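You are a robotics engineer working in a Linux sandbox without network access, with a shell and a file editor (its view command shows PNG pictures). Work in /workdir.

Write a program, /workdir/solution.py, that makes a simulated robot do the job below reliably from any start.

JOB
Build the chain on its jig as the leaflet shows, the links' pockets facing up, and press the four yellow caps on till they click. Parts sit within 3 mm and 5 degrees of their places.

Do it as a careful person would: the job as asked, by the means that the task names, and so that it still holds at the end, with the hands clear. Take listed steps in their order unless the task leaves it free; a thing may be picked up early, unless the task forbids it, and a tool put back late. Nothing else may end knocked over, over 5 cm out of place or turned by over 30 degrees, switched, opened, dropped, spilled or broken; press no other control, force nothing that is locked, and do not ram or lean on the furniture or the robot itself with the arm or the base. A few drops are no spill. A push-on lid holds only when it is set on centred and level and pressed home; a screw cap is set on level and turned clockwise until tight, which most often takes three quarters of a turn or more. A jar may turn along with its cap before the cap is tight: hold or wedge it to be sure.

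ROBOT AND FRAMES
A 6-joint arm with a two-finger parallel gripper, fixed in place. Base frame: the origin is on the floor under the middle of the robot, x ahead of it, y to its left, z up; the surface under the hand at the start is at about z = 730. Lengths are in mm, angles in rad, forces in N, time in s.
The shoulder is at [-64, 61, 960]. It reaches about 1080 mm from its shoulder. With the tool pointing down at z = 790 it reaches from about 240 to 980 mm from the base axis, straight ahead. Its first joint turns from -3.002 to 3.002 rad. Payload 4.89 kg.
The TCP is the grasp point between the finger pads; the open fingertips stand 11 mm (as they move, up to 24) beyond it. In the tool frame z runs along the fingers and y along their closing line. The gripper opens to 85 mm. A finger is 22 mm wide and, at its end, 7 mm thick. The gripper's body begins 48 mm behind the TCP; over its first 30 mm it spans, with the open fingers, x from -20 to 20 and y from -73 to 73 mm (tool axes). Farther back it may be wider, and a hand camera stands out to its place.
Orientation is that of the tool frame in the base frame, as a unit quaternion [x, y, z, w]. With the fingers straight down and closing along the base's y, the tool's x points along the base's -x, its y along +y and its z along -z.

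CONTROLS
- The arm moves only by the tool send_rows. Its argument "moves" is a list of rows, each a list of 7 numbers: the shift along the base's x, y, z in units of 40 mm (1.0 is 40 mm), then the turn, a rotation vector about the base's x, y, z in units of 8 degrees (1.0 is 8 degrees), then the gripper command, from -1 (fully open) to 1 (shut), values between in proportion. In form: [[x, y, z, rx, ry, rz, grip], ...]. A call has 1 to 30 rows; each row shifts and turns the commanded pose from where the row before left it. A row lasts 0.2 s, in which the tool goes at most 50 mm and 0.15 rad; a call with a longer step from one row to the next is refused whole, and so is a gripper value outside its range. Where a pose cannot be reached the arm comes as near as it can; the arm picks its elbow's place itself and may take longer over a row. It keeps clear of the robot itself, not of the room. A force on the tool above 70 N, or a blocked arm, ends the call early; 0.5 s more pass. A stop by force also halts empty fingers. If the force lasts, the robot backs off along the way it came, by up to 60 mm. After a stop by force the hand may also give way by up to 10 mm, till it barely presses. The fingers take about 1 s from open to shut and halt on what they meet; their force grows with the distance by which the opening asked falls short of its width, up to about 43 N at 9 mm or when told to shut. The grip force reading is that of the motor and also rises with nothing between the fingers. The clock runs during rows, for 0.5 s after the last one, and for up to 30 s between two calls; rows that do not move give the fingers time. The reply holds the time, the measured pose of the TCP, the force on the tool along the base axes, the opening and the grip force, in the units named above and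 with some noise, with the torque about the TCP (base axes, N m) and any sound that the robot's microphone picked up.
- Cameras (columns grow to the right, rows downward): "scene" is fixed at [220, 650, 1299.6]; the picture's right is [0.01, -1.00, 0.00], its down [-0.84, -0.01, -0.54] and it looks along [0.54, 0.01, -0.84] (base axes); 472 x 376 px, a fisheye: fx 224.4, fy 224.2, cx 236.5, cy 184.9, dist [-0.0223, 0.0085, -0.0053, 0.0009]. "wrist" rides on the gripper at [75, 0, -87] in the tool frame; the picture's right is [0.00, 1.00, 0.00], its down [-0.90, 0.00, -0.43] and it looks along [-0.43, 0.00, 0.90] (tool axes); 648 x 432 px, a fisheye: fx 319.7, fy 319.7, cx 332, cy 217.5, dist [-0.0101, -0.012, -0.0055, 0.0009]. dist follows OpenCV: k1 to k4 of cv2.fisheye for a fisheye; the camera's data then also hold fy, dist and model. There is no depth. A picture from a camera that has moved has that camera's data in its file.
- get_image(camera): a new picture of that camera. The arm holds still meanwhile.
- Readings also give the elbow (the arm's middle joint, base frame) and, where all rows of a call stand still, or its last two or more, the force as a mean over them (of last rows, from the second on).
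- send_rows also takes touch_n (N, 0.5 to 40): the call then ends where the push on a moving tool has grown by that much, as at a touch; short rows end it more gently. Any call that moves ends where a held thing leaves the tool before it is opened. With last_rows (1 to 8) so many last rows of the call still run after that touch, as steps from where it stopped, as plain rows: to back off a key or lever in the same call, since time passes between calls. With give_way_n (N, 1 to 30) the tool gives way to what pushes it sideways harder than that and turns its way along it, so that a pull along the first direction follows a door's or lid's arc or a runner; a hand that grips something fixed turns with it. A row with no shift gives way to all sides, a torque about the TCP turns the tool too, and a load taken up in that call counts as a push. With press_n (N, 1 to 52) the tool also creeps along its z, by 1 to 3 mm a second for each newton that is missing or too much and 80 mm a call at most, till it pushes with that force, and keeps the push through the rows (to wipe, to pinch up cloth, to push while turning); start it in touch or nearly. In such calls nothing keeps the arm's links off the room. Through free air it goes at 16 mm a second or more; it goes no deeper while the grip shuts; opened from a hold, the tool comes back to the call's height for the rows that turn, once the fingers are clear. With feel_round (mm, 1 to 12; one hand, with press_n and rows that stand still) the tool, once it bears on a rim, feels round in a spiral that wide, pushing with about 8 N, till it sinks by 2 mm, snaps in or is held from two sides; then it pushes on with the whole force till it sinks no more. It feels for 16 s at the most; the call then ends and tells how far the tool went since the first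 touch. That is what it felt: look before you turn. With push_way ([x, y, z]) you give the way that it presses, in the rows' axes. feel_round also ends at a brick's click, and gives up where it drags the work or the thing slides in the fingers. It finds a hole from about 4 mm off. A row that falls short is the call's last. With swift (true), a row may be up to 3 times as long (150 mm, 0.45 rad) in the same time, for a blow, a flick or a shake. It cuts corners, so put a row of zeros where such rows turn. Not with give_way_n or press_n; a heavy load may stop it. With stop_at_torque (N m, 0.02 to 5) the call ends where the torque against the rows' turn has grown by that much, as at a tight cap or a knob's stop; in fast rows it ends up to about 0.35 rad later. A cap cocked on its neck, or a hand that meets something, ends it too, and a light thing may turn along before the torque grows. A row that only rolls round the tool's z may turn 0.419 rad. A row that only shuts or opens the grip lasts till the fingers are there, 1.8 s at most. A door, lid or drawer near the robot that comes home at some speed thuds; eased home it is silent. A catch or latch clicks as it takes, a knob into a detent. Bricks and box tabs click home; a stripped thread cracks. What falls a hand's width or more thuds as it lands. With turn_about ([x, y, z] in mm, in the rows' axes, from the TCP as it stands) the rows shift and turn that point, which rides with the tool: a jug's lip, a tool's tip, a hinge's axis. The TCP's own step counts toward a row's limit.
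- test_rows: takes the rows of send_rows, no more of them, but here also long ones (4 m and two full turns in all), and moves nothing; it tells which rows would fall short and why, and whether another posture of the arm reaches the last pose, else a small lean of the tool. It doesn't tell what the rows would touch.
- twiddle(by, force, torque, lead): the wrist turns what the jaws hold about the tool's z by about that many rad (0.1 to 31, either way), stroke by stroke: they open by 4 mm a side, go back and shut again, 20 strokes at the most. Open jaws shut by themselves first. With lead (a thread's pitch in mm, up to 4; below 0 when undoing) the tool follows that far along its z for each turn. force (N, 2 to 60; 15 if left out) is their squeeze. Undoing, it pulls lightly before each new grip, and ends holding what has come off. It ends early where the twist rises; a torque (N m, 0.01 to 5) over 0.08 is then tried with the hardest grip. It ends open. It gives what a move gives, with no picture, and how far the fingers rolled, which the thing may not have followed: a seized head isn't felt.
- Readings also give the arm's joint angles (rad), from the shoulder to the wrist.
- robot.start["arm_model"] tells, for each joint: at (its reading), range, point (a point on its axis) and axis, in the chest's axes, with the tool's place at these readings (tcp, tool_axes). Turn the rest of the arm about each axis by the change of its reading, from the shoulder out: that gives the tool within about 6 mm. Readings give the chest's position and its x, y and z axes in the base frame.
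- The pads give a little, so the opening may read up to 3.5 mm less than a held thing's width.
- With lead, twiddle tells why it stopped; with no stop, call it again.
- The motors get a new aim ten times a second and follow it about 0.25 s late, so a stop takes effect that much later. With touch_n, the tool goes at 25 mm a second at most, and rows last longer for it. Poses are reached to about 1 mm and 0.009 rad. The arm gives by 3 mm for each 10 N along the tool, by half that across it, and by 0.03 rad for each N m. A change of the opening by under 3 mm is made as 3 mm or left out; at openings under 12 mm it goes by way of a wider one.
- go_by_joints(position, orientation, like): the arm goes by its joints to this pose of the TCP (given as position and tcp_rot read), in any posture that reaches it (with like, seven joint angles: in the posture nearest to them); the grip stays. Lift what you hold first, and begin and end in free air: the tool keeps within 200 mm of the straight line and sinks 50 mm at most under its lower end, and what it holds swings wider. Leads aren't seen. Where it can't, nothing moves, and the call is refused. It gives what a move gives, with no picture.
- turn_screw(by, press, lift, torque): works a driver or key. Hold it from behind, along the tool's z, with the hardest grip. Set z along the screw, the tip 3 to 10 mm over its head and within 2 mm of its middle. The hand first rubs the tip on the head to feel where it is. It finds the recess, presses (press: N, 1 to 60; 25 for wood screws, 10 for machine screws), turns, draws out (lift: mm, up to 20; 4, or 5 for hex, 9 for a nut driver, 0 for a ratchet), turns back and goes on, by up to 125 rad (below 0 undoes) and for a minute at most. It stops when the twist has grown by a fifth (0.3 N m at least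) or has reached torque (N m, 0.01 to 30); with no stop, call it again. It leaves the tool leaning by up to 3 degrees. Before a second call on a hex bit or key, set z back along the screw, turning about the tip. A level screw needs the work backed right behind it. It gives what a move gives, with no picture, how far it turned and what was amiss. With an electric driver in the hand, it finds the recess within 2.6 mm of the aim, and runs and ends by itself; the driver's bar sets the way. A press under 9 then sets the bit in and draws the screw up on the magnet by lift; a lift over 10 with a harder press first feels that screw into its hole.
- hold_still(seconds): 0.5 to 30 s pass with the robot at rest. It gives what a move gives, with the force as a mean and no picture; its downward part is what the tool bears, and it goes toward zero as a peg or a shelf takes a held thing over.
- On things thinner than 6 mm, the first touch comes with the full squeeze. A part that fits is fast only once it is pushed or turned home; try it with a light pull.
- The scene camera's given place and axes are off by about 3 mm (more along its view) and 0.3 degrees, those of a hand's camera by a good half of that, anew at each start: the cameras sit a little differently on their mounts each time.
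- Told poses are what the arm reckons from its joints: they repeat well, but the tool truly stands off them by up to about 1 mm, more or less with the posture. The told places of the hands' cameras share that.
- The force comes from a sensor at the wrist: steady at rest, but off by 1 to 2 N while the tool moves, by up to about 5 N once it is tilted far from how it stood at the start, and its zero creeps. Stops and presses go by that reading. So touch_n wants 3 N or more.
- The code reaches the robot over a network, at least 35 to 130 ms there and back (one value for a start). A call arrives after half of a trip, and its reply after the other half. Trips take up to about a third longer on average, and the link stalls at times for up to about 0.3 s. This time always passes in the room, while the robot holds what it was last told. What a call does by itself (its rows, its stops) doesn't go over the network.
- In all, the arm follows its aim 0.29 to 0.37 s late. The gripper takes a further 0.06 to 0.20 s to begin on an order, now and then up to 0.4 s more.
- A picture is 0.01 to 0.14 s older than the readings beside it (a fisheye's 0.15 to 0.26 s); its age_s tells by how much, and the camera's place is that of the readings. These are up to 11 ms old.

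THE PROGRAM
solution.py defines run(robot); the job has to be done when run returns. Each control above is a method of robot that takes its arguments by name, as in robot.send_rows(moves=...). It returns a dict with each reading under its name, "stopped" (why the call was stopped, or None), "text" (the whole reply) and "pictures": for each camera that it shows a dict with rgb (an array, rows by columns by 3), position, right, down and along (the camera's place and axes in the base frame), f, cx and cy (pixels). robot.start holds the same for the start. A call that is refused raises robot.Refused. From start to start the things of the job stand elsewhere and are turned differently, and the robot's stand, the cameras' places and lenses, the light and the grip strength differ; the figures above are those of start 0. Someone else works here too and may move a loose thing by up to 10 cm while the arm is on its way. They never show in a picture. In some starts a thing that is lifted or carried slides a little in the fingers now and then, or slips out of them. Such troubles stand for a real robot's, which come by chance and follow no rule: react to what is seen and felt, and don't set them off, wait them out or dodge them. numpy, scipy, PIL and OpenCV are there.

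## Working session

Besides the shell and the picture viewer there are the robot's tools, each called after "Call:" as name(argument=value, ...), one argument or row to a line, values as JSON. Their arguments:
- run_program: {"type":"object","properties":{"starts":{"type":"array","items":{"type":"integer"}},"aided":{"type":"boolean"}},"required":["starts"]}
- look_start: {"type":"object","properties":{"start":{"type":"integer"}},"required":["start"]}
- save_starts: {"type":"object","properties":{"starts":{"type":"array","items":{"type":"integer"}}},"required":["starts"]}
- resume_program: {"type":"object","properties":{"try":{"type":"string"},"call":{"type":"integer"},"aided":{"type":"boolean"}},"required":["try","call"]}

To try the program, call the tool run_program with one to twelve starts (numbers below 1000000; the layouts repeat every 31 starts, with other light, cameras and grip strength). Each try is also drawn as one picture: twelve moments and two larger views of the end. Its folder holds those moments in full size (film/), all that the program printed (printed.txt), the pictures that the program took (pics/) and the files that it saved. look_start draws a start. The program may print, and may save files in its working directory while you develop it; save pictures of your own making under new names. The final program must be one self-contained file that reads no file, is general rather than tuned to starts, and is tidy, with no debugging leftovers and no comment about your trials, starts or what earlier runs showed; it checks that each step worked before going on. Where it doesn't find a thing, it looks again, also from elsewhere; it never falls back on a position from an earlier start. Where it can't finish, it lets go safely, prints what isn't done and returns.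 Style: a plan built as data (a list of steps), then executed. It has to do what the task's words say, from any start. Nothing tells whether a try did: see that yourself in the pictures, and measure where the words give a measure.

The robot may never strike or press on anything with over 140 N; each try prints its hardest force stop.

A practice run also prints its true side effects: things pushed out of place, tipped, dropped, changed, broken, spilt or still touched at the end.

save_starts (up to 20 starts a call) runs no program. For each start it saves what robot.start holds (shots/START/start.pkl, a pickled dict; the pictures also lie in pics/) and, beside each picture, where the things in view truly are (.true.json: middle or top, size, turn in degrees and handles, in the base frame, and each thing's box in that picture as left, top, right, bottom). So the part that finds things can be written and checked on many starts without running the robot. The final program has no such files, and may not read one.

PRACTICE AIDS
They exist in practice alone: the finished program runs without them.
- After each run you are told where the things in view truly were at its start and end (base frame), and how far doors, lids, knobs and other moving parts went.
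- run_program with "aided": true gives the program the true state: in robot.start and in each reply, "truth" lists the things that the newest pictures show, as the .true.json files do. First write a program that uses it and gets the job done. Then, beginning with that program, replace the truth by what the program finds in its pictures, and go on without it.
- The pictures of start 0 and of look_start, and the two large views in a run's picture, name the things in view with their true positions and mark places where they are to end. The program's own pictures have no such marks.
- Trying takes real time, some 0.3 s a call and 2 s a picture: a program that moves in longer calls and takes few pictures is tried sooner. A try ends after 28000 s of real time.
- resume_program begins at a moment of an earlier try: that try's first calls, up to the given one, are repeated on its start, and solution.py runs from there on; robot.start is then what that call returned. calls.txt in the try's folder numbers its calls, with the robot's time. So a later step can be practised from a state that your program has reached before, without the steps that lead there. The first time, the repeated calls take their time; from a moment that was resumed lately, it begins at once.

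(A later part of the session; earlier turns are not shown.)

View /workdir/pics/a.png

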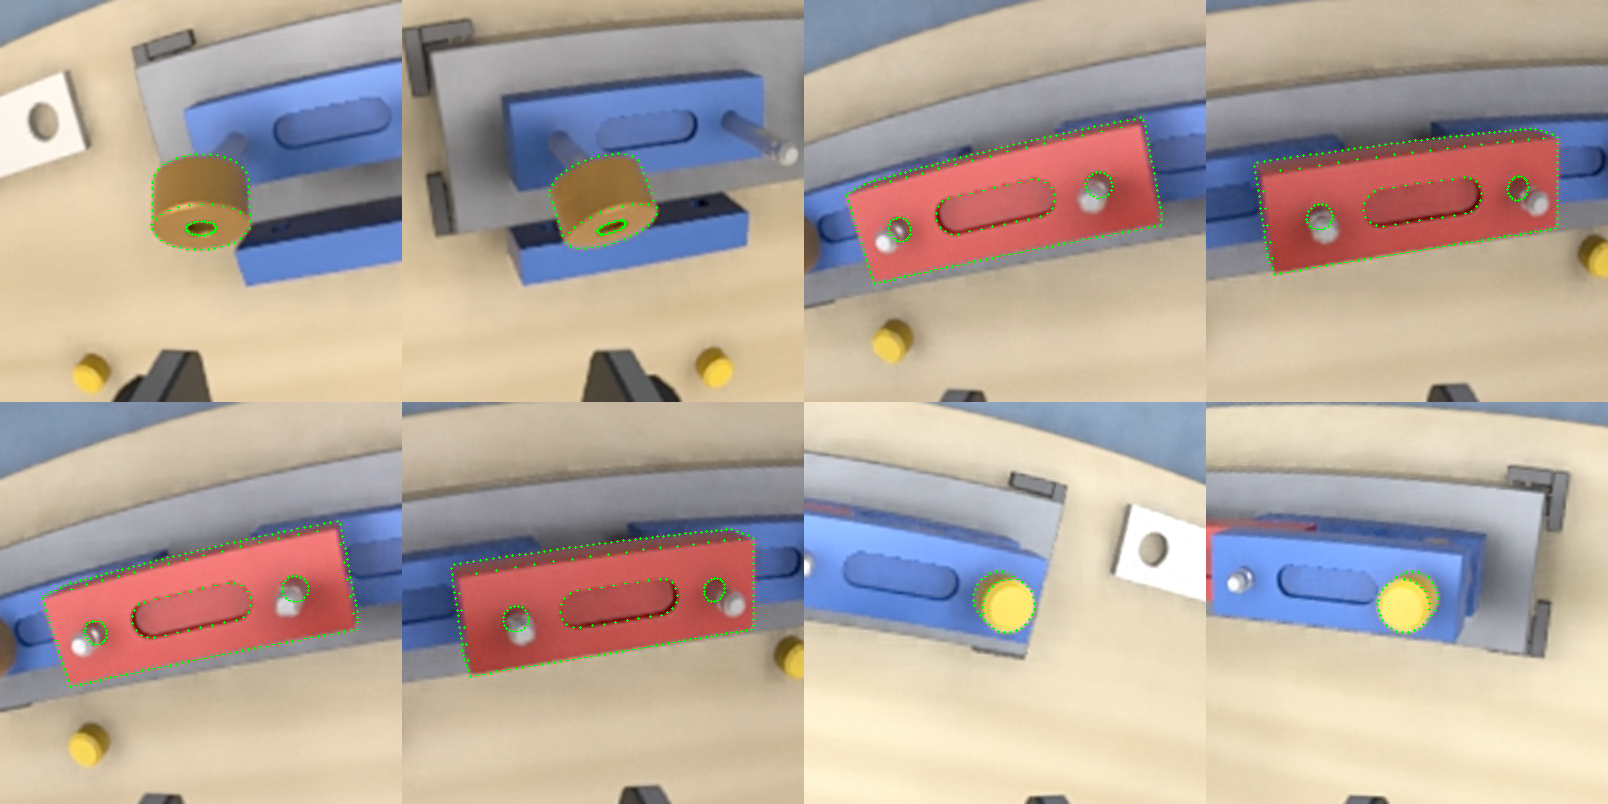

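```bash
cd /workdir && wc -l src/*.py && cat build.sh && cat dbg.py && cat x_inject.py
```

```text
  221 src/1_kit.py
  210 src/2_vision.py
  245 src/3_find.py
  154 src/4_arm.py
  147 src/5_plan.py
  438 src/6_job.py
 1415 total
#!/bin/bash
# build.sh [extra files] : final solution = src/[0-9]_*.py ; extras are appended (dev only)
cd /workdir; cat src/[0-9]_*.py > sol.py; cat sol.py "$@" > solution.py; python3 -m py_compile solution.py


# ---- development hooks ----
import pickle as _pk, time as _tm, traceback as _tb
np.set_printoptions(precision=1, suppress=True, linewidth=220)
_N = {'pic': 0, 'call': 0}; _B = {}; _LOG = open('log.txt', 'w')
def _log(*a): print(*a, file=_LOG, flush=True)
_print = print
def print(*a, **k):
    _print(*a, **k)
    if 'file' not in k: _log('>>', *a)
class _Robot:
    def __init__(s, r): s.r = r; s.start = r.start
    def __getattr__(s, n): return getattr(s.r, n)
    def send_rows(s, **k):
        r = s.r.send_rows(**k); _N['call'] += 1
        ex = ' '.join(l for l in r['text'].split('\n') if not l.startswith(('time', 'posi', 'tcp', 'contact', 'ft_', 'grip', 'joint', 'elbow', 'chest')))
        ex = ex.replace("the force on the tool changed by as much as was asked; the commanded pose now lies on the row's line, as far along as the tool got", 'TOUCH')
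        o = {a: b for a, b in k.items() if a != 'moves'}; m = np.array(k['moves'])
        b = _B['b']; p = b.jig.local(r['position']) if b.jig else np.array(r['position'])
        _log(f"      c{_N['call']} t{r['time_s']:.0f} n{len(m)} d{m[:,:3].sum(0)*40} {o or ''} -> {p} w{r['grip_width']} F{r['contact_force']} {ex[:260]}")
        return r
    def get_image(s, **k):
        r = s.r.get_image(**k); _N['call'] += 1; _N['pic'] += 1; b = _B['b']; a = b.arm; _B['truth'] = r.get('truth')
        _pk.dump(dict(pictures=r['pictures'], pose=(a.pose.t, None), w=a.opening, truth=r.get('truth'), mount=(a.mount.R, a.mount.t), white=a.white,
                      jig=b.jig and (b.jig.R, b.jig.t), held=a.held and (a.held.shape.name, a.held.pose.R, a.held.pose.t),
                      loose=[(p.shape.name, p.pose.R, p.pose.t) for p in b.loose], built=[(p.shape.name, p.pose.R, p.pose.t) for p in map(b.target, b.built)]), open(f"v{_N['pic']:03d}.pkl", 'wb'))
        _log(f"      c{_N['call']} pic v{_N['pic']:03d}")
        return r
def _P(p):
    j = _B['b'].jig
    return f"{p.shape.name}{j.local(p.pose.t)}T{angle(p.pose.up, Z):.0f}"
def _H(p): return f"{p.pose.t} pitch {np.degrees(np.arctan2(p.pose.up[0], -p.pose.up[2])):.1f} roll {np.degrees(np.arcsin(p.pose.up[1])):.1f}"
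def _wrap(name, before=None, after=None):
    f = getattr(Builder, name, None)
    if f is None: return
    def g(s, *a, **k):
        if before: _log(' ', name, before(s, *a, **k))
        r = f(s, *a, **k)
        if after: _log('  =', name, after(s, r, *a, **k))
        return r
    setattr(Builder, name, g)
_wrap('work_on', lambda s, st: f"===== {st.title} real {_tm.time()-_N['t0']:.0f}")
_wrap('find_the_jig', None, lambda s, r: f"{s.jig.t} yaw {np.degrees(np.arctan2(*s.jig.R[1::-1,0])):.2f} mount {s.arm.mount.t-CAMERA.t} white {list(np.round(s.arm.white*100))}")
_wrap('survey', None, lambda s, r, *a: f"{len(s.loose)} " + ' '.join(_P(p) for p in s.loose))
_wrap('measure', lambda s, p: _P(p), lambda s, r, p: f"{bool(r)} {_P(r or p)}")
_wrap('pick', lambda s, p, g: f"pitch {angle(g.tool.up,-Z):.0f} roll {roll_of(g.tool):.0f} open {g.opening:.0f} tool {s.jig.local(g.tool.t)} held {_H(g.held)} rest {g.rest and (s.jig.local(g.rest.t), round(angle(g.rest.up,-Z)))}", lambda s, r, p, g: _H(s.arm.held))
_wrap('inspect', None, lambda s, r, *a: f"sup {support(Part(s.arm.held.shape, _B['v'].tool * s.arm.held.pose), [_B['v']]):.2f} {_H(s.arm.held)} {_T(s)}")
def _T(s):
    T = [t for t in _B.get('truth') or [] if np.linalg.norm(np.array(t['centre']) - s.arm.pose.t) < 50]
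    return ' '.join(f"TRUE {s.arm.pose.local(t['centre'])} T{t['tilt']}" for t in T)
_wrap('drag', lambda s, p, t, d: f"{_P(p)} tool {s.jig.local(t.t)} by {d @ s.jig.R}")
_wrap('let_go', lambda s: _P(Part(s.arm.held.shape, s.arm.pose * s.arm.held.pose)))
def _ip(s, r, st, vs):
    t = s.target(st).pose; p = Part(st.shape, refine(st.shape, t, vs, (1.5, 1.5, 0.5, 1, 1, 1), (4, 2, 2)))
    return f"{r} {st.shape.name}{st.x:.0f} n{len(vs)} off {t.local(p.pose.t)} sup {support(p, vs):.2f} tint {0 if st.shape is PIN else tint(p, vs):.2f}"
_wrap('in_place', None, _ip)
_look = Arm.look
def _lk(s): _B['v'] = _look(s); return _B['v']
Arm.look = _lk
_init = Builder.__init__
def _i(s, robot): _B['b'] = s; _init(s, _Robot(robot))
Builder.__init__ = _i
_run = run
def run(robot):
    _N['t0'] = _tm.time()
    try: _run(robot)
    except BaseException: _print(_tb.format_exc()[-1500:]); _log(_tb.format_exc())
    _log('END real', round(_tm.time() - _N['t0']))


# ---- fault injection (development only) ----
import os as _os
_log('cwd', _os.getcwd())
_F = {'rng': None, 'left': 0}
_follow = Arm.follow
def _fl(s, poses):
    b = _B['b']
    if _F['rng'] is None:
        _F['rng'] = rng = np.random.default_rng(int(s.robot.start['pictures']['wrist']['rgb'].sum()) % 100000)
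        _F['steps'] = list(rng.choice(15, 5, replace=False)); _log('drops at', _F['steps'])
    rng = _F['rng']
    if s.held and b.remaining() and (k := PLAN.index(b.remaining()[0])) in _F['steps']:
        p, q = b.jig.local(s.pose.t), b.jig.local(poses[-1].t)
        if abs(p[1]) > 60 and abs(q[1]) < 5 and abs(q[0]) < 120 and p[2] > 80:
            _F['steps'].remove(k)
            mid = s.pose.moved((poses[-1].t - s.pose.t) * min(rng.uniform(0.3, 1.3), 1)); _follow(s, [mid])
            _log('  DROP', _P(Part(s.held.shape, s.pose * s.held.pose)))
            s.held = None; s.grip(s.opening + 20); s.grip(0)
            raise Setback('injected drop')
    _follow(s, poses)
Arm.follow = _fl
_seat = Builder.seating
def _st(s, target):
    k = PLAN.index(s.remaining()[0]); pose = _seat(s, target)
    if k % 4 == int(s.arm.white[0] * 1e4) % 4: return pose.moved(2.4 * heading(100 * k + s.arm.white[1] * 1e5))
    return pose
Builder.seating = _st
_press = Arm.press
def _pr(s, force, **k): _press(s, 6 if s.held and len(_B['b'].remaining()) == 2 else force, **k)
Arm.press = _pr
```

```bash
cd /workdir && cat src/1_kit.py src/2_vision.py
```

```text
"""Build the link chain on its jig, guided by the hand camera and the wrist's force sensor."""

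from collections import Counter
from contextlib import suppress
from dataclasses import dataclass
from itertools import islice, product

import cv2
import numpy as np
from scipy.spatial.transform import Rotation

# ---------------------------------------------------------------------------------------------
# Geometry (mm). The jig's frame lies in the middle of its top: x along the row of sockets,
# y towards the leaflet, z up.
# ---------------------------------------------------------------------------------------------

X, Y, Z = np.eye(3)
TABLE_Z, JIG_HEIGHT, BOARD_HEIGHT = 730.0, 24.0, 12.0
BOARD, TABLE = -JIG_HEIGHT, -JIG_HEIGHT - BOARD_HEIGHT
SOCKETS, SOCKET_DEPTH = (-102.0, -34.0, 34.0, 102.0), 8.0
HOLDERS = [(x, -25.0) for x in (200.0, 255.0, -200.0, -255.0)]
PIN_LENGTH, LAYER = 65.0, 16.0
PIN_TOP = PIN_LENGTH - SOCKET_DEPTH
MAX_OPENING = 85.0


def unit(v):
    v = np.asarray(v, float)
    return v / (np.linalg.norm(v, axis=-1, keepdims=True) + 1e-12)


def turn(axis, degrees):
    return Rotation.from_rotvec(unit(axis) * np.radians(degrees)).as_matrix()


def angle(a, b):
    return np.degrees(np.arccos(np.clip(unit(a) @ unit(b), -1, 1)))


def heading(degrees):
    a = np.radians(degrees)
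    return np.stack([np.cos(a), np.sin(a), 0 * a], -1)


def bearing(direction):
    return np.degrees(np.arctan2(direction[1], direction[0]))


def axes_from(z, x):
    """The rotation with this z axis whose x axis is nearest to x."""
    z = unit(z)
    if abs(unit(x) @ z) > 0.999:
        x = np.roll(z, 1) * [1, -1, 1]
    x = unit(x - z * (z @ x))
    return np.array([x, np.cross(z, x), z]).T


def shortest_turn(a, b):
    """The least rotation that takes direction a to direction b."""
    return turn(np.cross(a, b), angle(a, b))


@dataclass(frozen=True)
class Pose:
    R: np.ndarray
    t: np.ndarray

    def __call__(self, points):
        return np.asarray(points, float) @ self.R.T + self.t

    def __mul__(self, other):
        return Pose(self.R @ other.R, self(other.t))

    def local(self, points):
        return (np.asarray(points, float) - self.t) @ self.R

    def inverse(self):
        return Pose(self.R.T, -self.t @ self.R)

    def moved(self, shift):
        return Pose(self.R, self.t + shift)

    def nudged(self, step):
        """Shifted by step[:3] and turned by step[3:] (rad), both in its own axes."""
        return self * Pose(Rotation.from_rotvec(step[3:]).as_matrix(), np.array(step[:3]))

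    @property
    def up(self):
        return self.R[:, 2]


def at(x=0.0, y=0.0, z=0.0):
    return Pose(np.eye(3), np.array([x, y, z], float))


def ring(radius, z, count=28, x=0.0):
    a = np.linspace(0, 2 * np.pi, count, endpoint=False)
    return np.stack([x + radius * np.cos(a), radius * np.sin(a), np.full(count, z)], 1)


def lathe(*profile):
    return np.concatenate([ring(radius, z) for radius, z in profile])


def grid(lo, hi, step):
    """Points that fill a box."""
    sides = [np.linspace(a, b, int(np.ceil((b - a) / step)) + 1) for a, b in zip(lo, hi)]
    return np.stack(np.meshgrid(*sides), -1).reshape(-1, 3)


def corners(lo, hi):
    return np.array(list(product(*zip(lo, hi))), float)


def border(x, y, z, step=6.0):
    """Points round a rectangle, counter-clockwise."""
    ends = np.array([(x, -y, z), (x, y, z), (-x, y, z), (-x, -y, z), (x, -y, z)])
    return np.concatenate([np.linspace(a, b, int(np.linalg.norm(b - a) / step) + 2)[1:-1] for a, b in zip(ends, ends[1:])])


@dataclass(frozen=True)
class Box:
    pose: Pose
    half: np.ndarray


def box(lo, hi, frame=at()):
    return Box(frame * at(*(np.add(lo, hi) / 2)), abs(np.subtract(hi, lo)) / 2)


@dataclass(frozen=True)
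class Mark:
    """A closed, counter-clockwise outline on a flat face of a solid; `dark` if its inside is darker."""
    points: np.ndarray
    facing: float
    dark: bool = False
    solid: int = 0


@dataclass(frozen=True, eq=False)
class Shape:
    """A part in its own frame: origin in its middle, z up as built, a link's length along x.
    `rests` are the directions that can point up, each with the quarter turns to set it right."""
    name: str
    colour: str
    half: np.ndarray
    solids: list
    marks: list
    rests: tuple = ((Z, 0),)
    round: bool = True

    @property
    def corners(self):
        return np.concatenate(self.solids)


@dataclass(eq=False)
class Part:
    shape: Shape
    pose: Pose

    @property
    def boxes(self):
        return [box(solid.min(0), solid.max(0), self.pose) for solid in self.shape.solids]


def make_link(colour):
    half = np.array([50.0, 16.0, 8.0])
    pocket = np.concatenate([ring(6.0, 8.0, 16, 14.0)[np.r_[12:16, 0:5]], np.linspace((10, 6, 8), (-10, 6, 8), 6),
                             ring(6.0, 8.0, 16, -14.0)[4:13], np.linspace((-10, -6, 8), (10, -6, 8), 6)])
    marks = [Mark(border(50, 16, 8 * side), side) for side in (1, -1)] + [Mark(pocket, 1)]
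    marks += [Mark(ring(4.0, 8.0 * side, 20, x), side, dark=True) for side in (1, -1) for x in (-34, 34)]
    return Shape(f"{colour} link", colour, half, [corners(-half, half)], marks, ((Z, 0), (X, 1), (-Z, 2), (Y, 2)), round=False)


BLUE_LINK, RED_LINK = make_link("blue"), make_link("red")
ROLLER = Shape("roller", "yellow", np.array([14.0, 14.0, 8.0]),
               [lathe((13.3, -8), (14, -7.3), (14, 7.3), (13.3, 8))],
               [Mark(ring(r, z * side), side, dark) for side in (1, -1) for r, z, dark in ((13.65, 7.65, False), (4.2, 7.8, True))],
               ((Z, 0), (X, 1)))
CAP = Shape("cap", "yellow", np.array([9.0, 9.0, 7.0]),
            [lathe((8.5, -7), (9, -6.5), (9, 5.5), (7.5, 7))],
            [Mark(ring(9, 5.5), 1), Mark(ring(8.7, -6.8), -1), Mark(ring(4.0, -7, 16), -1, dark=True)],
            ((Z, 0), (X, 1), (-Z, 2)))
PIN_LYING = unit([1.0, 0.0, -0.081])
PIN = Shape("pin", "grey", np.array([8.0, 8.0, PIN_LENGTH / 2]),
            [lathe((7.4, -32.5), (8, -31.9), (8, -24.5)), lathe((3.5, -24.5), (3.5, 31), (2.6, 32.5))],
            [Mark(ring(8, -24.5), 1), Mark(ring(7.7, -32.2), -1), Mark(ring(2.6, 32.5, 14), 1, solid=1)],
            ((Z, 0), (PIN_LYING, 1)))
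JIG = Shape("jig", "grey", np.array([140.0, 35.0, 0.0]), [corners((-140, -35, 0), (140, 35, 0))],
            [Mark(ring(8.6, -0.3, 40, x), 1, dark=True) for x in SOCKETS], round=False)

# What parts can lie on, and what else stands in the hand's way.
FLOORS = [box((-2000, -2000, -300), (2000, 2000, TABLE)), box((-400, -65, TABLE), (400, 255, BOARD)),
          box((-140, -35, BOARD), (140, 35, 0))]
LEAFLET_FOOT = 260.0
LEAFLET = box((-235, 0, 0), (235, 60, 300), Pose(turn(X, -25), np.array([0.0, LEAFLET_FOOT, TABLE])))
TRAYS = [box((side * 184, -43, BOARD), (side * 271, -7, BOARD + 6.5)) for side in (1, -1)]
BRACKETS = [box((side * 118, -44, BOARD), (side * 149, 44, BOARD + 16)) for side in (1, -1)]
PEGS = [box((side * 330, -30, BOARD), (side * 340, -20, BOARD + 16)) for side in (1, -1)]
FIXTURES = [LEAFLET, *BRACKETS, *PEGS] + [Box(floor.pose.moved(-3 * Z), floor.half) for floor in FLOORS[2:] + TRAYS]

CAMERA = Pose(axes_from([-0.43, 0.0, 0.9028], Y), np.array([75.0, 0.0, -87.0]))


def fingertip(opening):
    """How far the fingertips stand beyond the TCP: they swing on an arc."""
    return 24.0 - 57.15 + np.sqrt(57.15 ** 2 - (opening / 2 - 6.2) ** 2)


def fingers(opening):
    """Boxes in the tool's frame round the two fingers: the pads first, then their linkage."""
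    y, tip = opening / 2, fingertip(opening)
    spans = [(11, y, y + 7.5, tip - 38, tip), (11, y + 7, y + 14.5, tip - 38, tip - 5.5),
             (14, y + 2, y + 33, tip - 52, tip - 29), (20, 0.5 * y + 3, max(y + 30, 63), -60, tip - 46)]
    return [box((-x, side * y0, z0), (x, side * y1, z1)) for x, y0, y1, z0, z1 in spans for side in (1, -1)]


PALM = box((-13, -40, -60), (13, 40, -48))
BODY = [box((-20, -73, -78), (20, 73, -48)), box((-45, -73, -150), (45, 73, -78)),
        box((20, -30, -125), (100, 30, -68)), box((-55, -55, -300), (55, 55, -150))]


# ---------------------------------------------------------------------------------------------
# Pictures
# ---------------------------------------------------------------------------------------------

class View:
    """A picture of the hand camera. `mount` is the camera's pose on the tool, `white` its colour cast."""

    def __init__(self, picture, position, hand, mount=CAMERA, white=(0.0, 0.0)):
        self.image = cv2.GaussianBlur(np.asarray(picture["rgb"], np.float32), (0, 0), 0.6)
        self.focal = np.array([picture["f"], picture.get("fy", picture["f"])], float)
        self.middle = np.array([picture["cx"], picture["cy"]], float)
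        self.dist = np.array(picture.get("dist", [0.0] * 4), float)
        self.tool = Pose(axes_from(picture["along"], np.array(picture["right"], float)) @ CAMERA.R.T, np.array(position, float))
        self.camera = self.tool * mount
        logs = np.log(self.image + 6.0)
        self.redness = a = logs[..., 0] - logs[..., 1] - np.float32(white[0])
        self.warmth = b = logs[..., 1] - logs[..., 2] - np.float32(white[1])
        self.masks = {"blue": (b < -0.34) & (a < -0.1), "red": (a > 0.65) & (b < 0.5),
                      "yellow": (b > 0.4) & (a > 0.05) & (a + b > 0.64) & (a < 0.65)}
        self.light = self.image.mean(2)
        self.clear = self._unobstructed(hand)

    def _unobstructed(self, hand):
        """The pixels inside the lens's circle that the hand's boxes don't cover."""
        rows, cols = np.indices(self.light.shape)
        clear = (np.hypot((cols - self.middle[0]) / self.focal[0], (rows - self.middle[1]) / self.focal[1]) < 0.98).astype(np.uint8)
        for piece in hand:
            cv2.fillConvexPoly(clear, self.hull((self.tool * piece.pose)(grid(-piece.half, piece.half, 12.0))), 0)
        return cv2.erode(clear, np.ones((5, 5), np.uint8), borderValue=0)

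    def hull(self, points):
        return cv2.convexHull(np.round(self.project(points)).astype(np.int32))

    def _bend(self, off_axis):
        return 1 + np.polyval(np.r_[self.dist[::-1], 0], off_axis ** 2)

    def project(self, points):
        q = self.camera.local(points)
        radius = np.hypot(q[..., 0], q[..., 1]) + 1e-9
        off_axis = np.minimum(np.arctan2(radius, q[..., 2]), 1.6)
        return q[..., :2] * (off_axis * self._bend(off_axis) / radius)[..., None] * self.focal + self.middle

    def sample(self, layer, pixels, mode=cv2.INTER_LINEAR):
        pixels = np.asarray(pixels, np.float32)
        flat = pixels.reshape(-1, pixels.shape[-2] if pixels.ndim > 1 else 1, 2)
        return cv2.remap(layer, flat, None, mode).reshape(pixels.shape[:-1] + layer.shape[2:])

    def at(self, layer, points):
        return self.sample(layer, self.project(points), cv2.INTER_NEAREST)

    def colour_mask(self, colour, without=()):
        mask = self.masks[colour].astype(np.uint8) & self.clear
        for part in without:
            cv2.fillConvexPoly(mask, self.hull(part.pose(part.shape.corners * (1 + 1.5 / part.shape.half))), 0)
        return mask


# ---------------------------------------------------------------------------------------------
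# Fitting a part's outlines to the edges in pictures
# ---------------------------------------------------------------------------------------------

def silhouettes(shape, eye):
    """For each convex piece of a shape seen from eye: its outline's corners, and their 2-D places."""
    axes = axes_from(-eye, X)

    def flatten(points):
        q = (points - eye) @ axes
        return q[:, :2] / q[:, 2:] * np.linalg.norm(eye)

    hulls = [solid[cv2.convexHull(flatten(solid).astype(np.float32), returnPoints=False)[:, 0]] for solid in shape.solids]
    return hulls, flatten


def depth_inside(polygon, points):
    """How far 2-D points lie inside a convex, counter-clockwise polygon."""
    along = unit(np.roll(polygon, -1, 0) - polygon)
    offset = points[:, None] - polygon
    return (along[:, 0] * offset[..., 1] - along[:, 1] * offset[..., 0]).min(1)


def outlines(shape, eye, spacing=2.0):
    """Visible outline points in the part's frame, each with a direction out of its outline and
    whether its inside is a dark hole."""
    hulls, flatten = silhouettes(shape, eye)
    flat = [flatten(hull) for hull in hulls]
    points, outward, dark = [], [], []
    for i, hull in enumerate(hulls):
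        closed = np.r_[hull, hull[:1]]
        run = np.r_[0, np.cumsum(np.linalg.norm(np.diff(flatten(closed), axis=0), axis=1))]
        where = np.arange(spacing / 2, run[-1], spacing)
        p = np.stack([np.interp(where, run, c) for c in closed.T], 1)
        normal = unit(np.cross(np.diff(closed, axis=0)[np.searchsorted(run, where) - 1], p - eye))
        for j, other in enumerate(flat):
            if j != i:
                free = depth_inside(other, flatten(p)) < -0.3 if len(p) else []
                p, normal = p[free], normal[free]
        points.append(p), outward.append(normal), dark.append(np.zeros(len(p), bool))
    for mark in shape.marks:
        if mark.facing * unit(eye - mark.points.mean(0))[2] < 0.2:
            continue
        p = mark.points
        normal = unit(np.cross(np.roll(p, -1, 0) - np.roll(p, 1, 0), p - eye)) * -mark.facing
        keep = depth_inside(flat[mark.solid], flatten(p)) > 1.2
        for other in flat[mark.solid + 1:] if mark.facing > 0 else []:
            keep &= depth_inside(other, flatten(p)) < -0.3
        points.append(p[keep]), outward.append(normal[keep]), dark.append(np.full(keep.sum(), mark.dark))
    return np.concatenate(points), np.concatenate(outward), np.concatenate(dark)


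def find_edges(view, points, outward, dark, reach, hue_weight):
    """Search across an outline for edges. Gives each edge's normal, offset and contrast; the
    contrast is NaN where the outline can't be seen."""
    pixels = view.project(points)
    normals = unit(view.project(points + 0.2 * outward) - pixels)
    steps = np.arange(-reach - 1.5, reach + 1.51, 0.5)
    lines = pixels[:, None] + steps[:, None] * normals[:, None]
    profile = view.sample(view.image, lines, cv2.INTER_CUBIC)
    clear = view.sample(view.clear, lines, cv2.INTER_NEAREST) > 0
    change = profile[:, 4:] - profile[:, :-4]
    grey = change.mean(2)
    slope = np.sqrt(grey ** 2 + hue_weight * ((change - grey[..., None]) ** 2).sum(2))
    slope = np.where(dark[:, None], np.maximum(grey, 0), slope) * clear[:, 2:-2]
    contrast = slope / (0.5 * (profile[:, 4:] + profile[:, :-4]).mean(2) + 25.0)
    peak = (slope[:, 1:-1] >= slope[:, :-2]) & (slope[:, 1:-1] > slope[:, 2:]) & clear[:, 2:-4] & clear[:, 4:-2]
    merit = np.sqrt(contrast[:, 1:-1]) * peak * np.exp(-0.5 * (steps[3:-3] / reach) ** 2)
    i, k = np.arange(len(points)), merit.argmax(1) + 1
    before, top, after = slope[i, k - 1], slope[i, k], slope[i, k + 1]
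    offset = steps[k + 2] + np.clip(0.25 * (before - after) / np.minimum(before - 2 * top + after, -1e-6), -0.25, 0.25)
    strength = np.where(clear[:, len(steps) // 2], contrast[i, k] * (merit[i, k - 1] > 0), np.nan)
    return normals, offset, strength


def trust(strength):
    return np.clip((np.nan_to_num(strength) - 0.035) / 0.1, 0, 1)


def edges_of(shape, pose, view, reach):
    """A part's outline points, and the edges that a view shows near them."""
    points, outward, dark = outlines(shape, pose.local(view.camera.t))
    hue_weight = 6.0 if shape is PIN else 1.5  # the shine on steel makes false edges, but only grey ones
    return points, *find_edges(view, pose(points), outward @ pose.R.T, dark, reach, hue_weight)


def settle(shape, place, slack, views, reaches):
    """The step for which the outlines at place(step, view) lie on the views' edges. `slack` is how
    large the step is expected to be, in sets of three shifts (mm) and three turns (degrees)."""
    units = np.tile([1.0] * 3 + [np.radians(1)] * 3, len(slack) // 6)
    slack = np.maximum(slack, 1e-3) * units
    step, probes = np.zeros(len(slack)), np.diag(0.1 * units)
    for reach in reaches:
        rows, misses, weights = [], [], []
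        for view in views:
            pose = place(step, view)
            points, normals, offset, strength = edges_of(shape, pose, view, reach)
            pixels = view.project(np.array([place(step + probe, view)(points) for probe in probes]))
            rows.append(((pixels - view.project(pose(points))) * normals).sum(2).T / probes.diagonal())
            misses.append(offset), weights.append(trust(strength))
        rows, misses, weights = np.concatenate(rows), np.concatenate(misses), np.concatenate(weights)
        change, noise = np.zeros(len(slack)), max(0.35 * reach, 0.6)
        for _ in range(4):
            w = weights / (1 + ((misses - rows @ change) / noise) ** 2) / (2 * noise) ** 2
            change = np.linalg.solve(rows.T @ (rows * w[:, None]) + np.diag(slack ** -2.0), rows.T @ (w * misses) - step / slack ** 2)
        step = step + change
    return step


def refine(shape, pose, views, slack, reaches):
    """Move a pose till the part's outlines lie on the views' edges; `slack` is in the part's axes."""
    slack = np.array(slack, float) * [1, 1, 1, 1, 1, not shape.round]
    return pose.nudged(settle(shape, lambda step, view: pose.nudged(step), slack, views, reaches))


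def hits(part, views):
    """The part's visible outline points, and for each, from 0 to 1, how well it lies on an edge."""
    points, _, offset, strength = map(np.concatenate, zip(*[edges_of(part.shape, part.pose, view, 2.0) for view in views]))
    seen = ~np.isnan(strength)
    return points[seen], (trust(strength) * np.exp(-0.5 * (offset / 0.9) ** 2))[seen]


def merit(part, views):
    return (hits(part, views)[1] - 0.35).sum()


def support(part, views):
    """The share of the outlines that lies on edges; of a pin, that of its head or shaft, if less."""
    points, found = hits(part, views)
    head = np.hypot(points[:, 0], points[:, 1]) > 5
    return min(piece.sum() / max(len(piece), 15) for piece in ([found[head], found[~head]] if part.shape is PIN else [found]))


def agreement(part, view):
    """Like support, but without the sides of a pin's shaft, which look the same wherever it has slid."""
    points, found = hits(part, [view])
    shaft = (part.shape is PIN) & (np.hypot(points[:, 0], points[:, 1]) < 5) & (points[:, 2] < 31)
    return found[~shaft].sum() / max((~shaft).sum(), 15)


def tint(part, views, others=()):
    """The share of the part's place in the pictures that has its colour, not owed to other parts."""
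    coloured = seen = 0
    for view in views:
        place = cv2.fillConvexPoly(np.zeros_like(view.clear), view.hull(part.pose(0.9 * part.shape.corners)), 1) & view.clear
        coloured, seen = coloured + (place & view.colour_mask(part.shape.colour, others)).sum(), seen + place.sum()
    return coloured / max(seen, 20)


def shown(part, views, others=()):
    return support(part, views) > 0.45 and (part.shape is PIN or tint(part, views, others) > 0.4)
```

```bash
cd /workdir && cat src/3_find.py
```

```text
# ---------------------------------------------------------------------------------------------
# Finding the jig and the loose parts
# ---------------------------------------------------------------------------------------------

def sheet_of_points(lo, hi, step):
    x, y = np.meshgrid(np.arange(lo[0], hi[0] + 0.01, step), np.arange(lo[1], hi[1] + 0.01, step))
    return np.stack([x, y, np.zeros_like(x)], -1)


def floor_under(points, floors=FLOORS):
    """The height of the topmost floor under points, all in the jig's frame."""
    height = np.full(np.shape(points)[:-1], TABLE)
    for floor in floors:
        inside = (abs(floor.pose.local(points))[..., :2] <= floor.half[:2]).all(-1)
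        height = np.maximum(height, np.where(inside, floor.pose.t[2] + floor.half[2], TABLE))
    return height


@dataclass
class Ground:
    """What loose parts can lie on: the jig's pose, and floors in its frame."""
    jig: Pose
    floors: list

    def under(self, points):
        return self.jig.t[2] + floor_under(self.jig.local(points), self.floors)


def off_the_leaflet(points):
    return (abs(points[..., 0]) > LEAFLET.half[0]) | (points[..., 1] < LEAFLET_FOOT)


def find_jig(view):
    """The jig is a grey bar near one edge of the wooden board. Gives its pose, or None."""
    template = (floor_under(sheet_of_points((-175, -100), (175, 100), 5.0)) == BOARD).astype(np.float32)
    points = sheet_of_points((-700, -700), (700, 700), 5.0)
    wood = np.clip(view.warmth / 0.2, 0, 1) * view.clear
    grain = (np.indices(points.shape[:2]).sum(0) % 2).astype(np.float32) / 3  # keeps blank areas from matching
    matches = []
    for yaw in range(0, 360, 5):
        frame = Pose(turn(Z, yaw), np.r_[view.camera.t[:2], TABLE_Z - TABLE])
        scores = cv2.matchTemplate(view.at(wood, frame(points)) + grain, template, cv2.TM_CCOEFF_NORMED)
        _, score, _, (col, row) = cv2.minMaxLoc(scores)
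        matches.append((score, frame * at(*(points[row, col] + (175, 100, 0)))))
    poses = [refine(JIG, pose, [view], (8, 8, 0, 0, 0, 4), (10, 8, 6, 4, 2)) for _, pose in sorted(matches, key=lambda m: -m[0])[:6]]
    pose = max(poses, key=lambda pose: support(Part(JIG, pose), [view]))
    if support(Part(JIG, pose), [view]) < 0.65 or not view.at(view.clear, pose(JIG.corners)).all():
        return None
    beside = sheet_of_points((-200, 80), (200, 160), 10.0)
    return max((pose, Pose(pose.R @ turn(Z, 180), pose.t)), key=lambda pose: view.at(wood, pose(beside)).mean())


def calibrate(jig, views):
    """Fit the jig's pose and the camera's mount to views from several sides; the jig's grey gives
    the colour cast."""
    def place(step, view):
        return view.camera * view.camera.nudged(step[6:]).inverse() * jig.nudged(step[:6])

    step = settle(JIG, place, (4, 4, 0.3, 0, 0, 1) + (2, 2, 2, 0.2, 0.2, 0.2), views, (10, 6, 4, 3, 2, 2))
    top = jig(sheet_of_points((-130, 15), (130, 28), 4.0))
    casts = [np.stack([view.at(view.redness, top), view.at(view.warmth, top)], -1)[view.at(view.clear, top) > 0] for view in views]
    return jig.nudged(step[:6]), CAMERA.nudged(step[6:]), np.median(np.concatenate(casts), 0)


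def resting(shape, up, yaw, place, ground):
    """The pose of a part that rests over `place`, on its middle or both ends, with `up` pointing up."""
    R = turn(Z, yaw) @ axes_from(up, X if abs(up[0]) < 0.5 else Z).T
    floor = max(ground.under(place), ground.under(place + np.outer((-0.7, 0.7), shape.half[0] * R[:, 0])).min())
    return Pose(R, np.r_[place[:2], floor - (shape.corners @ R.T)[:, 2].min()])


def rest_of(shape, pose):
    """The resting direction that a part is nearest to, its quarter turns from right, and its tilt."""
    up = standard(shape, pose).R[2]
    direction, turns = min(shape.rests, key=lambda rest: angle(rest[0], up))
    return direction, turns, angle(direction, up)


def standard(shape, pose):
    """Of the poses that look alike, the one whose z, or else x or y, points upwards."""
    if shape.round:
        return Pose(axes_from(-pose.up if shape is ROLLER and pose.up[2] < 0 else pose.up, Z if abs(pose.up[2]) < 0.99 else X), pose.t)
    return Pose(pose.R @ turn(Z, 180), pose.t) if pose.R[2, 0] + pose.R[2, 1] < 0 else pose


def plausible(part, views, ground, others=()):
    points = part.pose(0.8 * part.shape.solids[-1])
    return (points[:, 2] > ground.under(points) - 2).all() and shown(part, views, others)


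def lay(shape, up, yaw, place, views, ground, reaches):
    """Fit a part that rests on the floor with its direction `up` pointing up."""
    upright = abs(np.round(up))
    return Part(shape, refine(shape, resting(shape, up, yaw, place, ground), views, np.r_[6 * (1 - upright), 15 * upright], reaches))


def best_fit(flat, leaning, views, ground, others=()):
    """The best of several fits, or None. A part is taken to lie flat unless leaning fits clearly better."""
    fits = [(merit(part, views) * bonus, part) for parts, bonus in ((flat, 1.15), (leaning, 1.0)) for part in parts
            if plausible(part, views, ground, others)]
    if not fits:
        return None
    part = max(fits, key=lambda fit: fit[0])[1]
    return Part(part.shape, standard(part.shape, part.pose))


def fit_part(shapes, place, yaw, views, ground, others=()):
    """The coloured part that best explains the pictures round a place, or None."""
    flat, leaning = [], []
    for shape in shapes:
        for up, _ in shape.rests:
            if shape.round:
                yaws = [0] if abs(up[2]) > 0.9 else range(0, 180 if shape is ROLLER else 360, 45)
            else:
                yaws = range(0, 180, 45) if up[0] else [yaw]
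            flat += [lay(shape, up, y, place, views, ground, (8, 4, 2)) for y in yaws]
        if shape is ROLLER:
            leaning += [Part(shape, Pose(turn(heading(y), 35), place)) for y in range(0, 360, 60)]
        elif not shape.round:
            leaning += [Part(shape, Pose(turn(Z, yaw) @ turn(axis, 14), place)) for axis in (X, -X, Y, -Y)]
    flat.sort(key=lambda part: -merit(part, views))
    leaning = [Part(part.shape, refine(part.shape, part.pose, views, (5, 5, 5, 10, 10, 10), (8, 5, 3, 2))) for part in leaning + flat[:2]]
    return best_fit(flat, leaning, views, ground, others)


def find_parts(colour, views, ground, lo, hi, known=()):
    """The parts of a colour in a stretch of the jig's frame, but for those that are known."""
    step, shapes = 2.0, [shape for shape in (BLUE_LINK, RED_LINK, ROLLER, CAP) if shape.colour == colour]
    points = sheet_of_points(lo, hi, step)
    points[..., 2] = cv2.GaussianBlur(floor_under(points, ground.floors), (0, 0), 3) + 8
    untried, points = off_the_leaflet(points), ground.jig(points)
    pixels = [view.project(points) for view in views]
    voters = np.maximum(sum(view.sample(view.clear, p, cv2.INTER_NEAREST) for view, p in zip(views, pixels)), 1)
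    patch = sheet_of_points((-60, -60), (60, 60), step) @ ground.jig.R.T
    if shapes[0].round:
        kernels = {0: np.exp(-0.5 * (patch ** 2).sum(-1) / 6.0 ** 2)}
    else:
        kernels = {yaw: np.exp(-((patch @ turn(Z, yaw) / shapes[0].half) ** 4).sum(-1)) for yaw in range(0, 180, 10)}
    found = []
    for _ in range(12):
        others = [part for part in [*known, *found] if part.shape.colour == colour]
        votes = sum(view.sample(view.colour_mask(colour, others), p, cv2.INTER_NEAREST) for view, p in zip(views, pixels))
        votes = np.float32(untried * (votes / voters) ** 2)
        peaks = {yaw: cv2.minMaxLoc(cv2.filter2D(votes, -1, k / k.sum(), borderType=cv2.BORDER_CONSTANT))[1::2] for yaw, k in kernels.items()}
        yaw = max(peaks, key=peaks.get)
        strength, (col, row) = peaks[yaw]
        if strength < 0.1:
            break
        untried &= np.linalg.norm(points - points[row, col], axis=-1) > 1.3 * shapes[0].half[1]
        if part := fit_part(shapes, points[row, col], yaw, views, ground, others):
            found.append(part)
    return found


def find_hanging(shape, place, height, views):
    """A part that has caught on the pins, up to a height over its place, or None."""
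    level = [place.moved(lift * Z) for lift in np.arange(8, height + 8, 10)]
    tilted = [place * Pose(turn(heading(way), tilt), height * Z) for way, tilt in product(range(0, 360, 45), (15, 30))]
    fits = [Part(shape, refine(shape, pose, views, (5, 5, 5, 10, 10, 10), (12, 8, 5, 3, 2))) for pose in level + tilted]
    fits = [part for part in fits if part.pose.t[2] > place.t[2] + 1.5 and shown(part, views)]
    return max(fits, key=lambda part: merit(part, views), default=None)


def best_pin(guesses, views):
    pins = [Part(PIN, refine(PIN, guess, views, (3, 3, 3, 5, 5, 0), (3, 2, 2))) for guess in guesses]
    return max(pins, key=lambda pin: merit(pin, views))


def fit_pin(pose, views, ground):
    """The pin near a pose, or None. A lying one is tried from all round, with the head at either end."""
    pin = best_pin([pose], views)
    if pose.up[2] < 0.9:
        starts = product((0, -4, 4), (0, -3, 3), (0, -6, 6), (0, 180))
        pin = best_pin([pose.nudged([x, y, z, np.radians(end), 0, 0]) for x, y, z, end in starts], views)
        starts = product((0, -2, 2), (0, -3, 3), (0, -4, 4), (0, -4, 4))
        pin = best_pin([pin.pose.nudged([x, 0, z, *np.radians([swing, tilt, 0])]) for x, z, swing, tilt in starts], views)
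        pose = pin.pose
    return best_fit([lay(PIN, rest_of(PIN, pose)[0], bearing(pose.up), pose.t, views, ground, (3, 2))], [pin], views, ground)


def edge_field(view, points):
    """A plan view of the edges of uncoloured things, as unit vectors at twice their angle, so that
    the sign of the contrast doesn't matter. A third layer tells where the view is clear."""
    pixels = view.project(points)
    logs = np.log(view.sample(view.image, pixels) + 25)
    dx, dy = (cv2.Sobel(logs, -1, *order) for order in ((1, 0), (0, 1)))
    coloured = cv2.dilate(np.uint8(sum(view.masks.values())), np.ones((5, 5)))
    clear, coloured = (view.sample(layer, pixels, cv2.INTER_NEAREST) > 0 for layer in (view.clear, coloured))
    edges = (cv2.Canny(np.int16(1000 * dx), np.int16(1000 * dy), 150, 300, L2gradient=True) > 0) & clear & ~coloured
    return np.dstack([unit(np.dstack([(dx ** 2 - dy ** 2).sum(2), 2 * (dx * dy).sum(2)])) * edges[..., None], clear])


def pin_matches(field, step, R):
    """How well a pin's outline fits each place of an edge field. Lines that run on beyond the pin's
    ends count against it."""
    points, outward, _ = outlines(PIN, 1000 * R[2], 1.0)
    weights = np.where(abs(outward[:, 2]) > 0.7, 2.0, 1.0)
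    if R[2, 2] < 0.5:
        beyond = np.array([(0, y, z) for y in (-3.5, 3.5) for z in np.r_[-60:-36, 37:61]])
        points, outward, weights = np.r_[points, beyond], np.r_[outward, 0 * beyond + Y], np.r_[weights, [-1] * len(beyond)]
    margin = int(64 / step)
    (col, row), (x, y) = np.round(R[:2] @ points.T / step).astype(int) + margin, R[:2] @ outward.T
    template = np.zeros((2 * margin + 1, 2 * margin + 1, 2), np.float32)
    np.add.at(template, (row, col), unit(np.c_[x ** 2 - y ** 2, 2 * x * y]) * weights[:, None])
    return cv2.matchTemplate(cv2.copyMakeBorder(field, *[margin] * 4, cv2.BORDER_CONSTANT), template, cv2.TM_CCORR)


def pin_guesses(views, ground, lo, hi):
    """Poses in which a pin may stand or lie, the best first. Steel has no colour of its own, so
    outlines are matched."""
    step, pins = 1.5, []
    points = sheet_of_points(lo, hi, step)
    points[..., 2] = cv2.GaussianBlur(floor_under(points, ground.floors + TRAYS), (0, 0), 6) + 5.5
    votes = sum(edge_field(view, ground.jig(points)) for view in views) * off_the_leaflet(points)[..., None]
    field = cv2.GaussianBlur(np.float32(votes[..., :2] / np.maximum(votes[..., 2:], 2)), (0, 0), 0.7)
    lying = [turn(Z, yaw) @ axes_from(PIN_LYING, Z).T for yaw in range(0, 360, 9)]
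    for turns, lift in (([np.eye(3)], PIN.half[2] - 5.5), (lying, 0.0)):
        scores = np.array([pin_matches(field, step, R) for R in turns])
        best = scores.max(0)
        for _ in range(40):
            col, row = cv2.minMaxLoc(best)[3]
            pins.append(best_pin([ground.jig * Pose(turns[scores[:, row, col].argmax()], points[row, col] + lift * Z)], views))
            cv2.circle(best, (col, row), 4, 0, -1)
    for pin in sorted(pins, key=lambda pin: -np.append(hits(pin, views)[1], [0] * 15).mean()):
        yield pin.pose


def find_pins(views, ground, lo, hi, known, likely, count):
    """Pins other than the known ones: at the likely poses, and if these give fewer than `count`,
    all over a stretch of the jig's frame."""
    pins, axis = [], np.linspace(-30 * Z, 30 * Z, 21)

    def new(pose):
        lines = [other.pose(axis) for other in [*known, *pins] if other.shape is PIN]
        return all(np.linalg.norm(line[:, None] - pose(axis), axis=-1).min() > 7 for line in lines)

    for guesses in (likely, pin_guesses(views, ground, lo, hi)):
        for guess in islice(filter(new, guesses), count + 4):
            if (pin := fit_pin(guess, views, ground)) and new(pin.pose):
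                pins.append(pin)
        if len(pins) >= count:
            break
    return sorted(pins, key=lambda pin: -support(pin, views))
```

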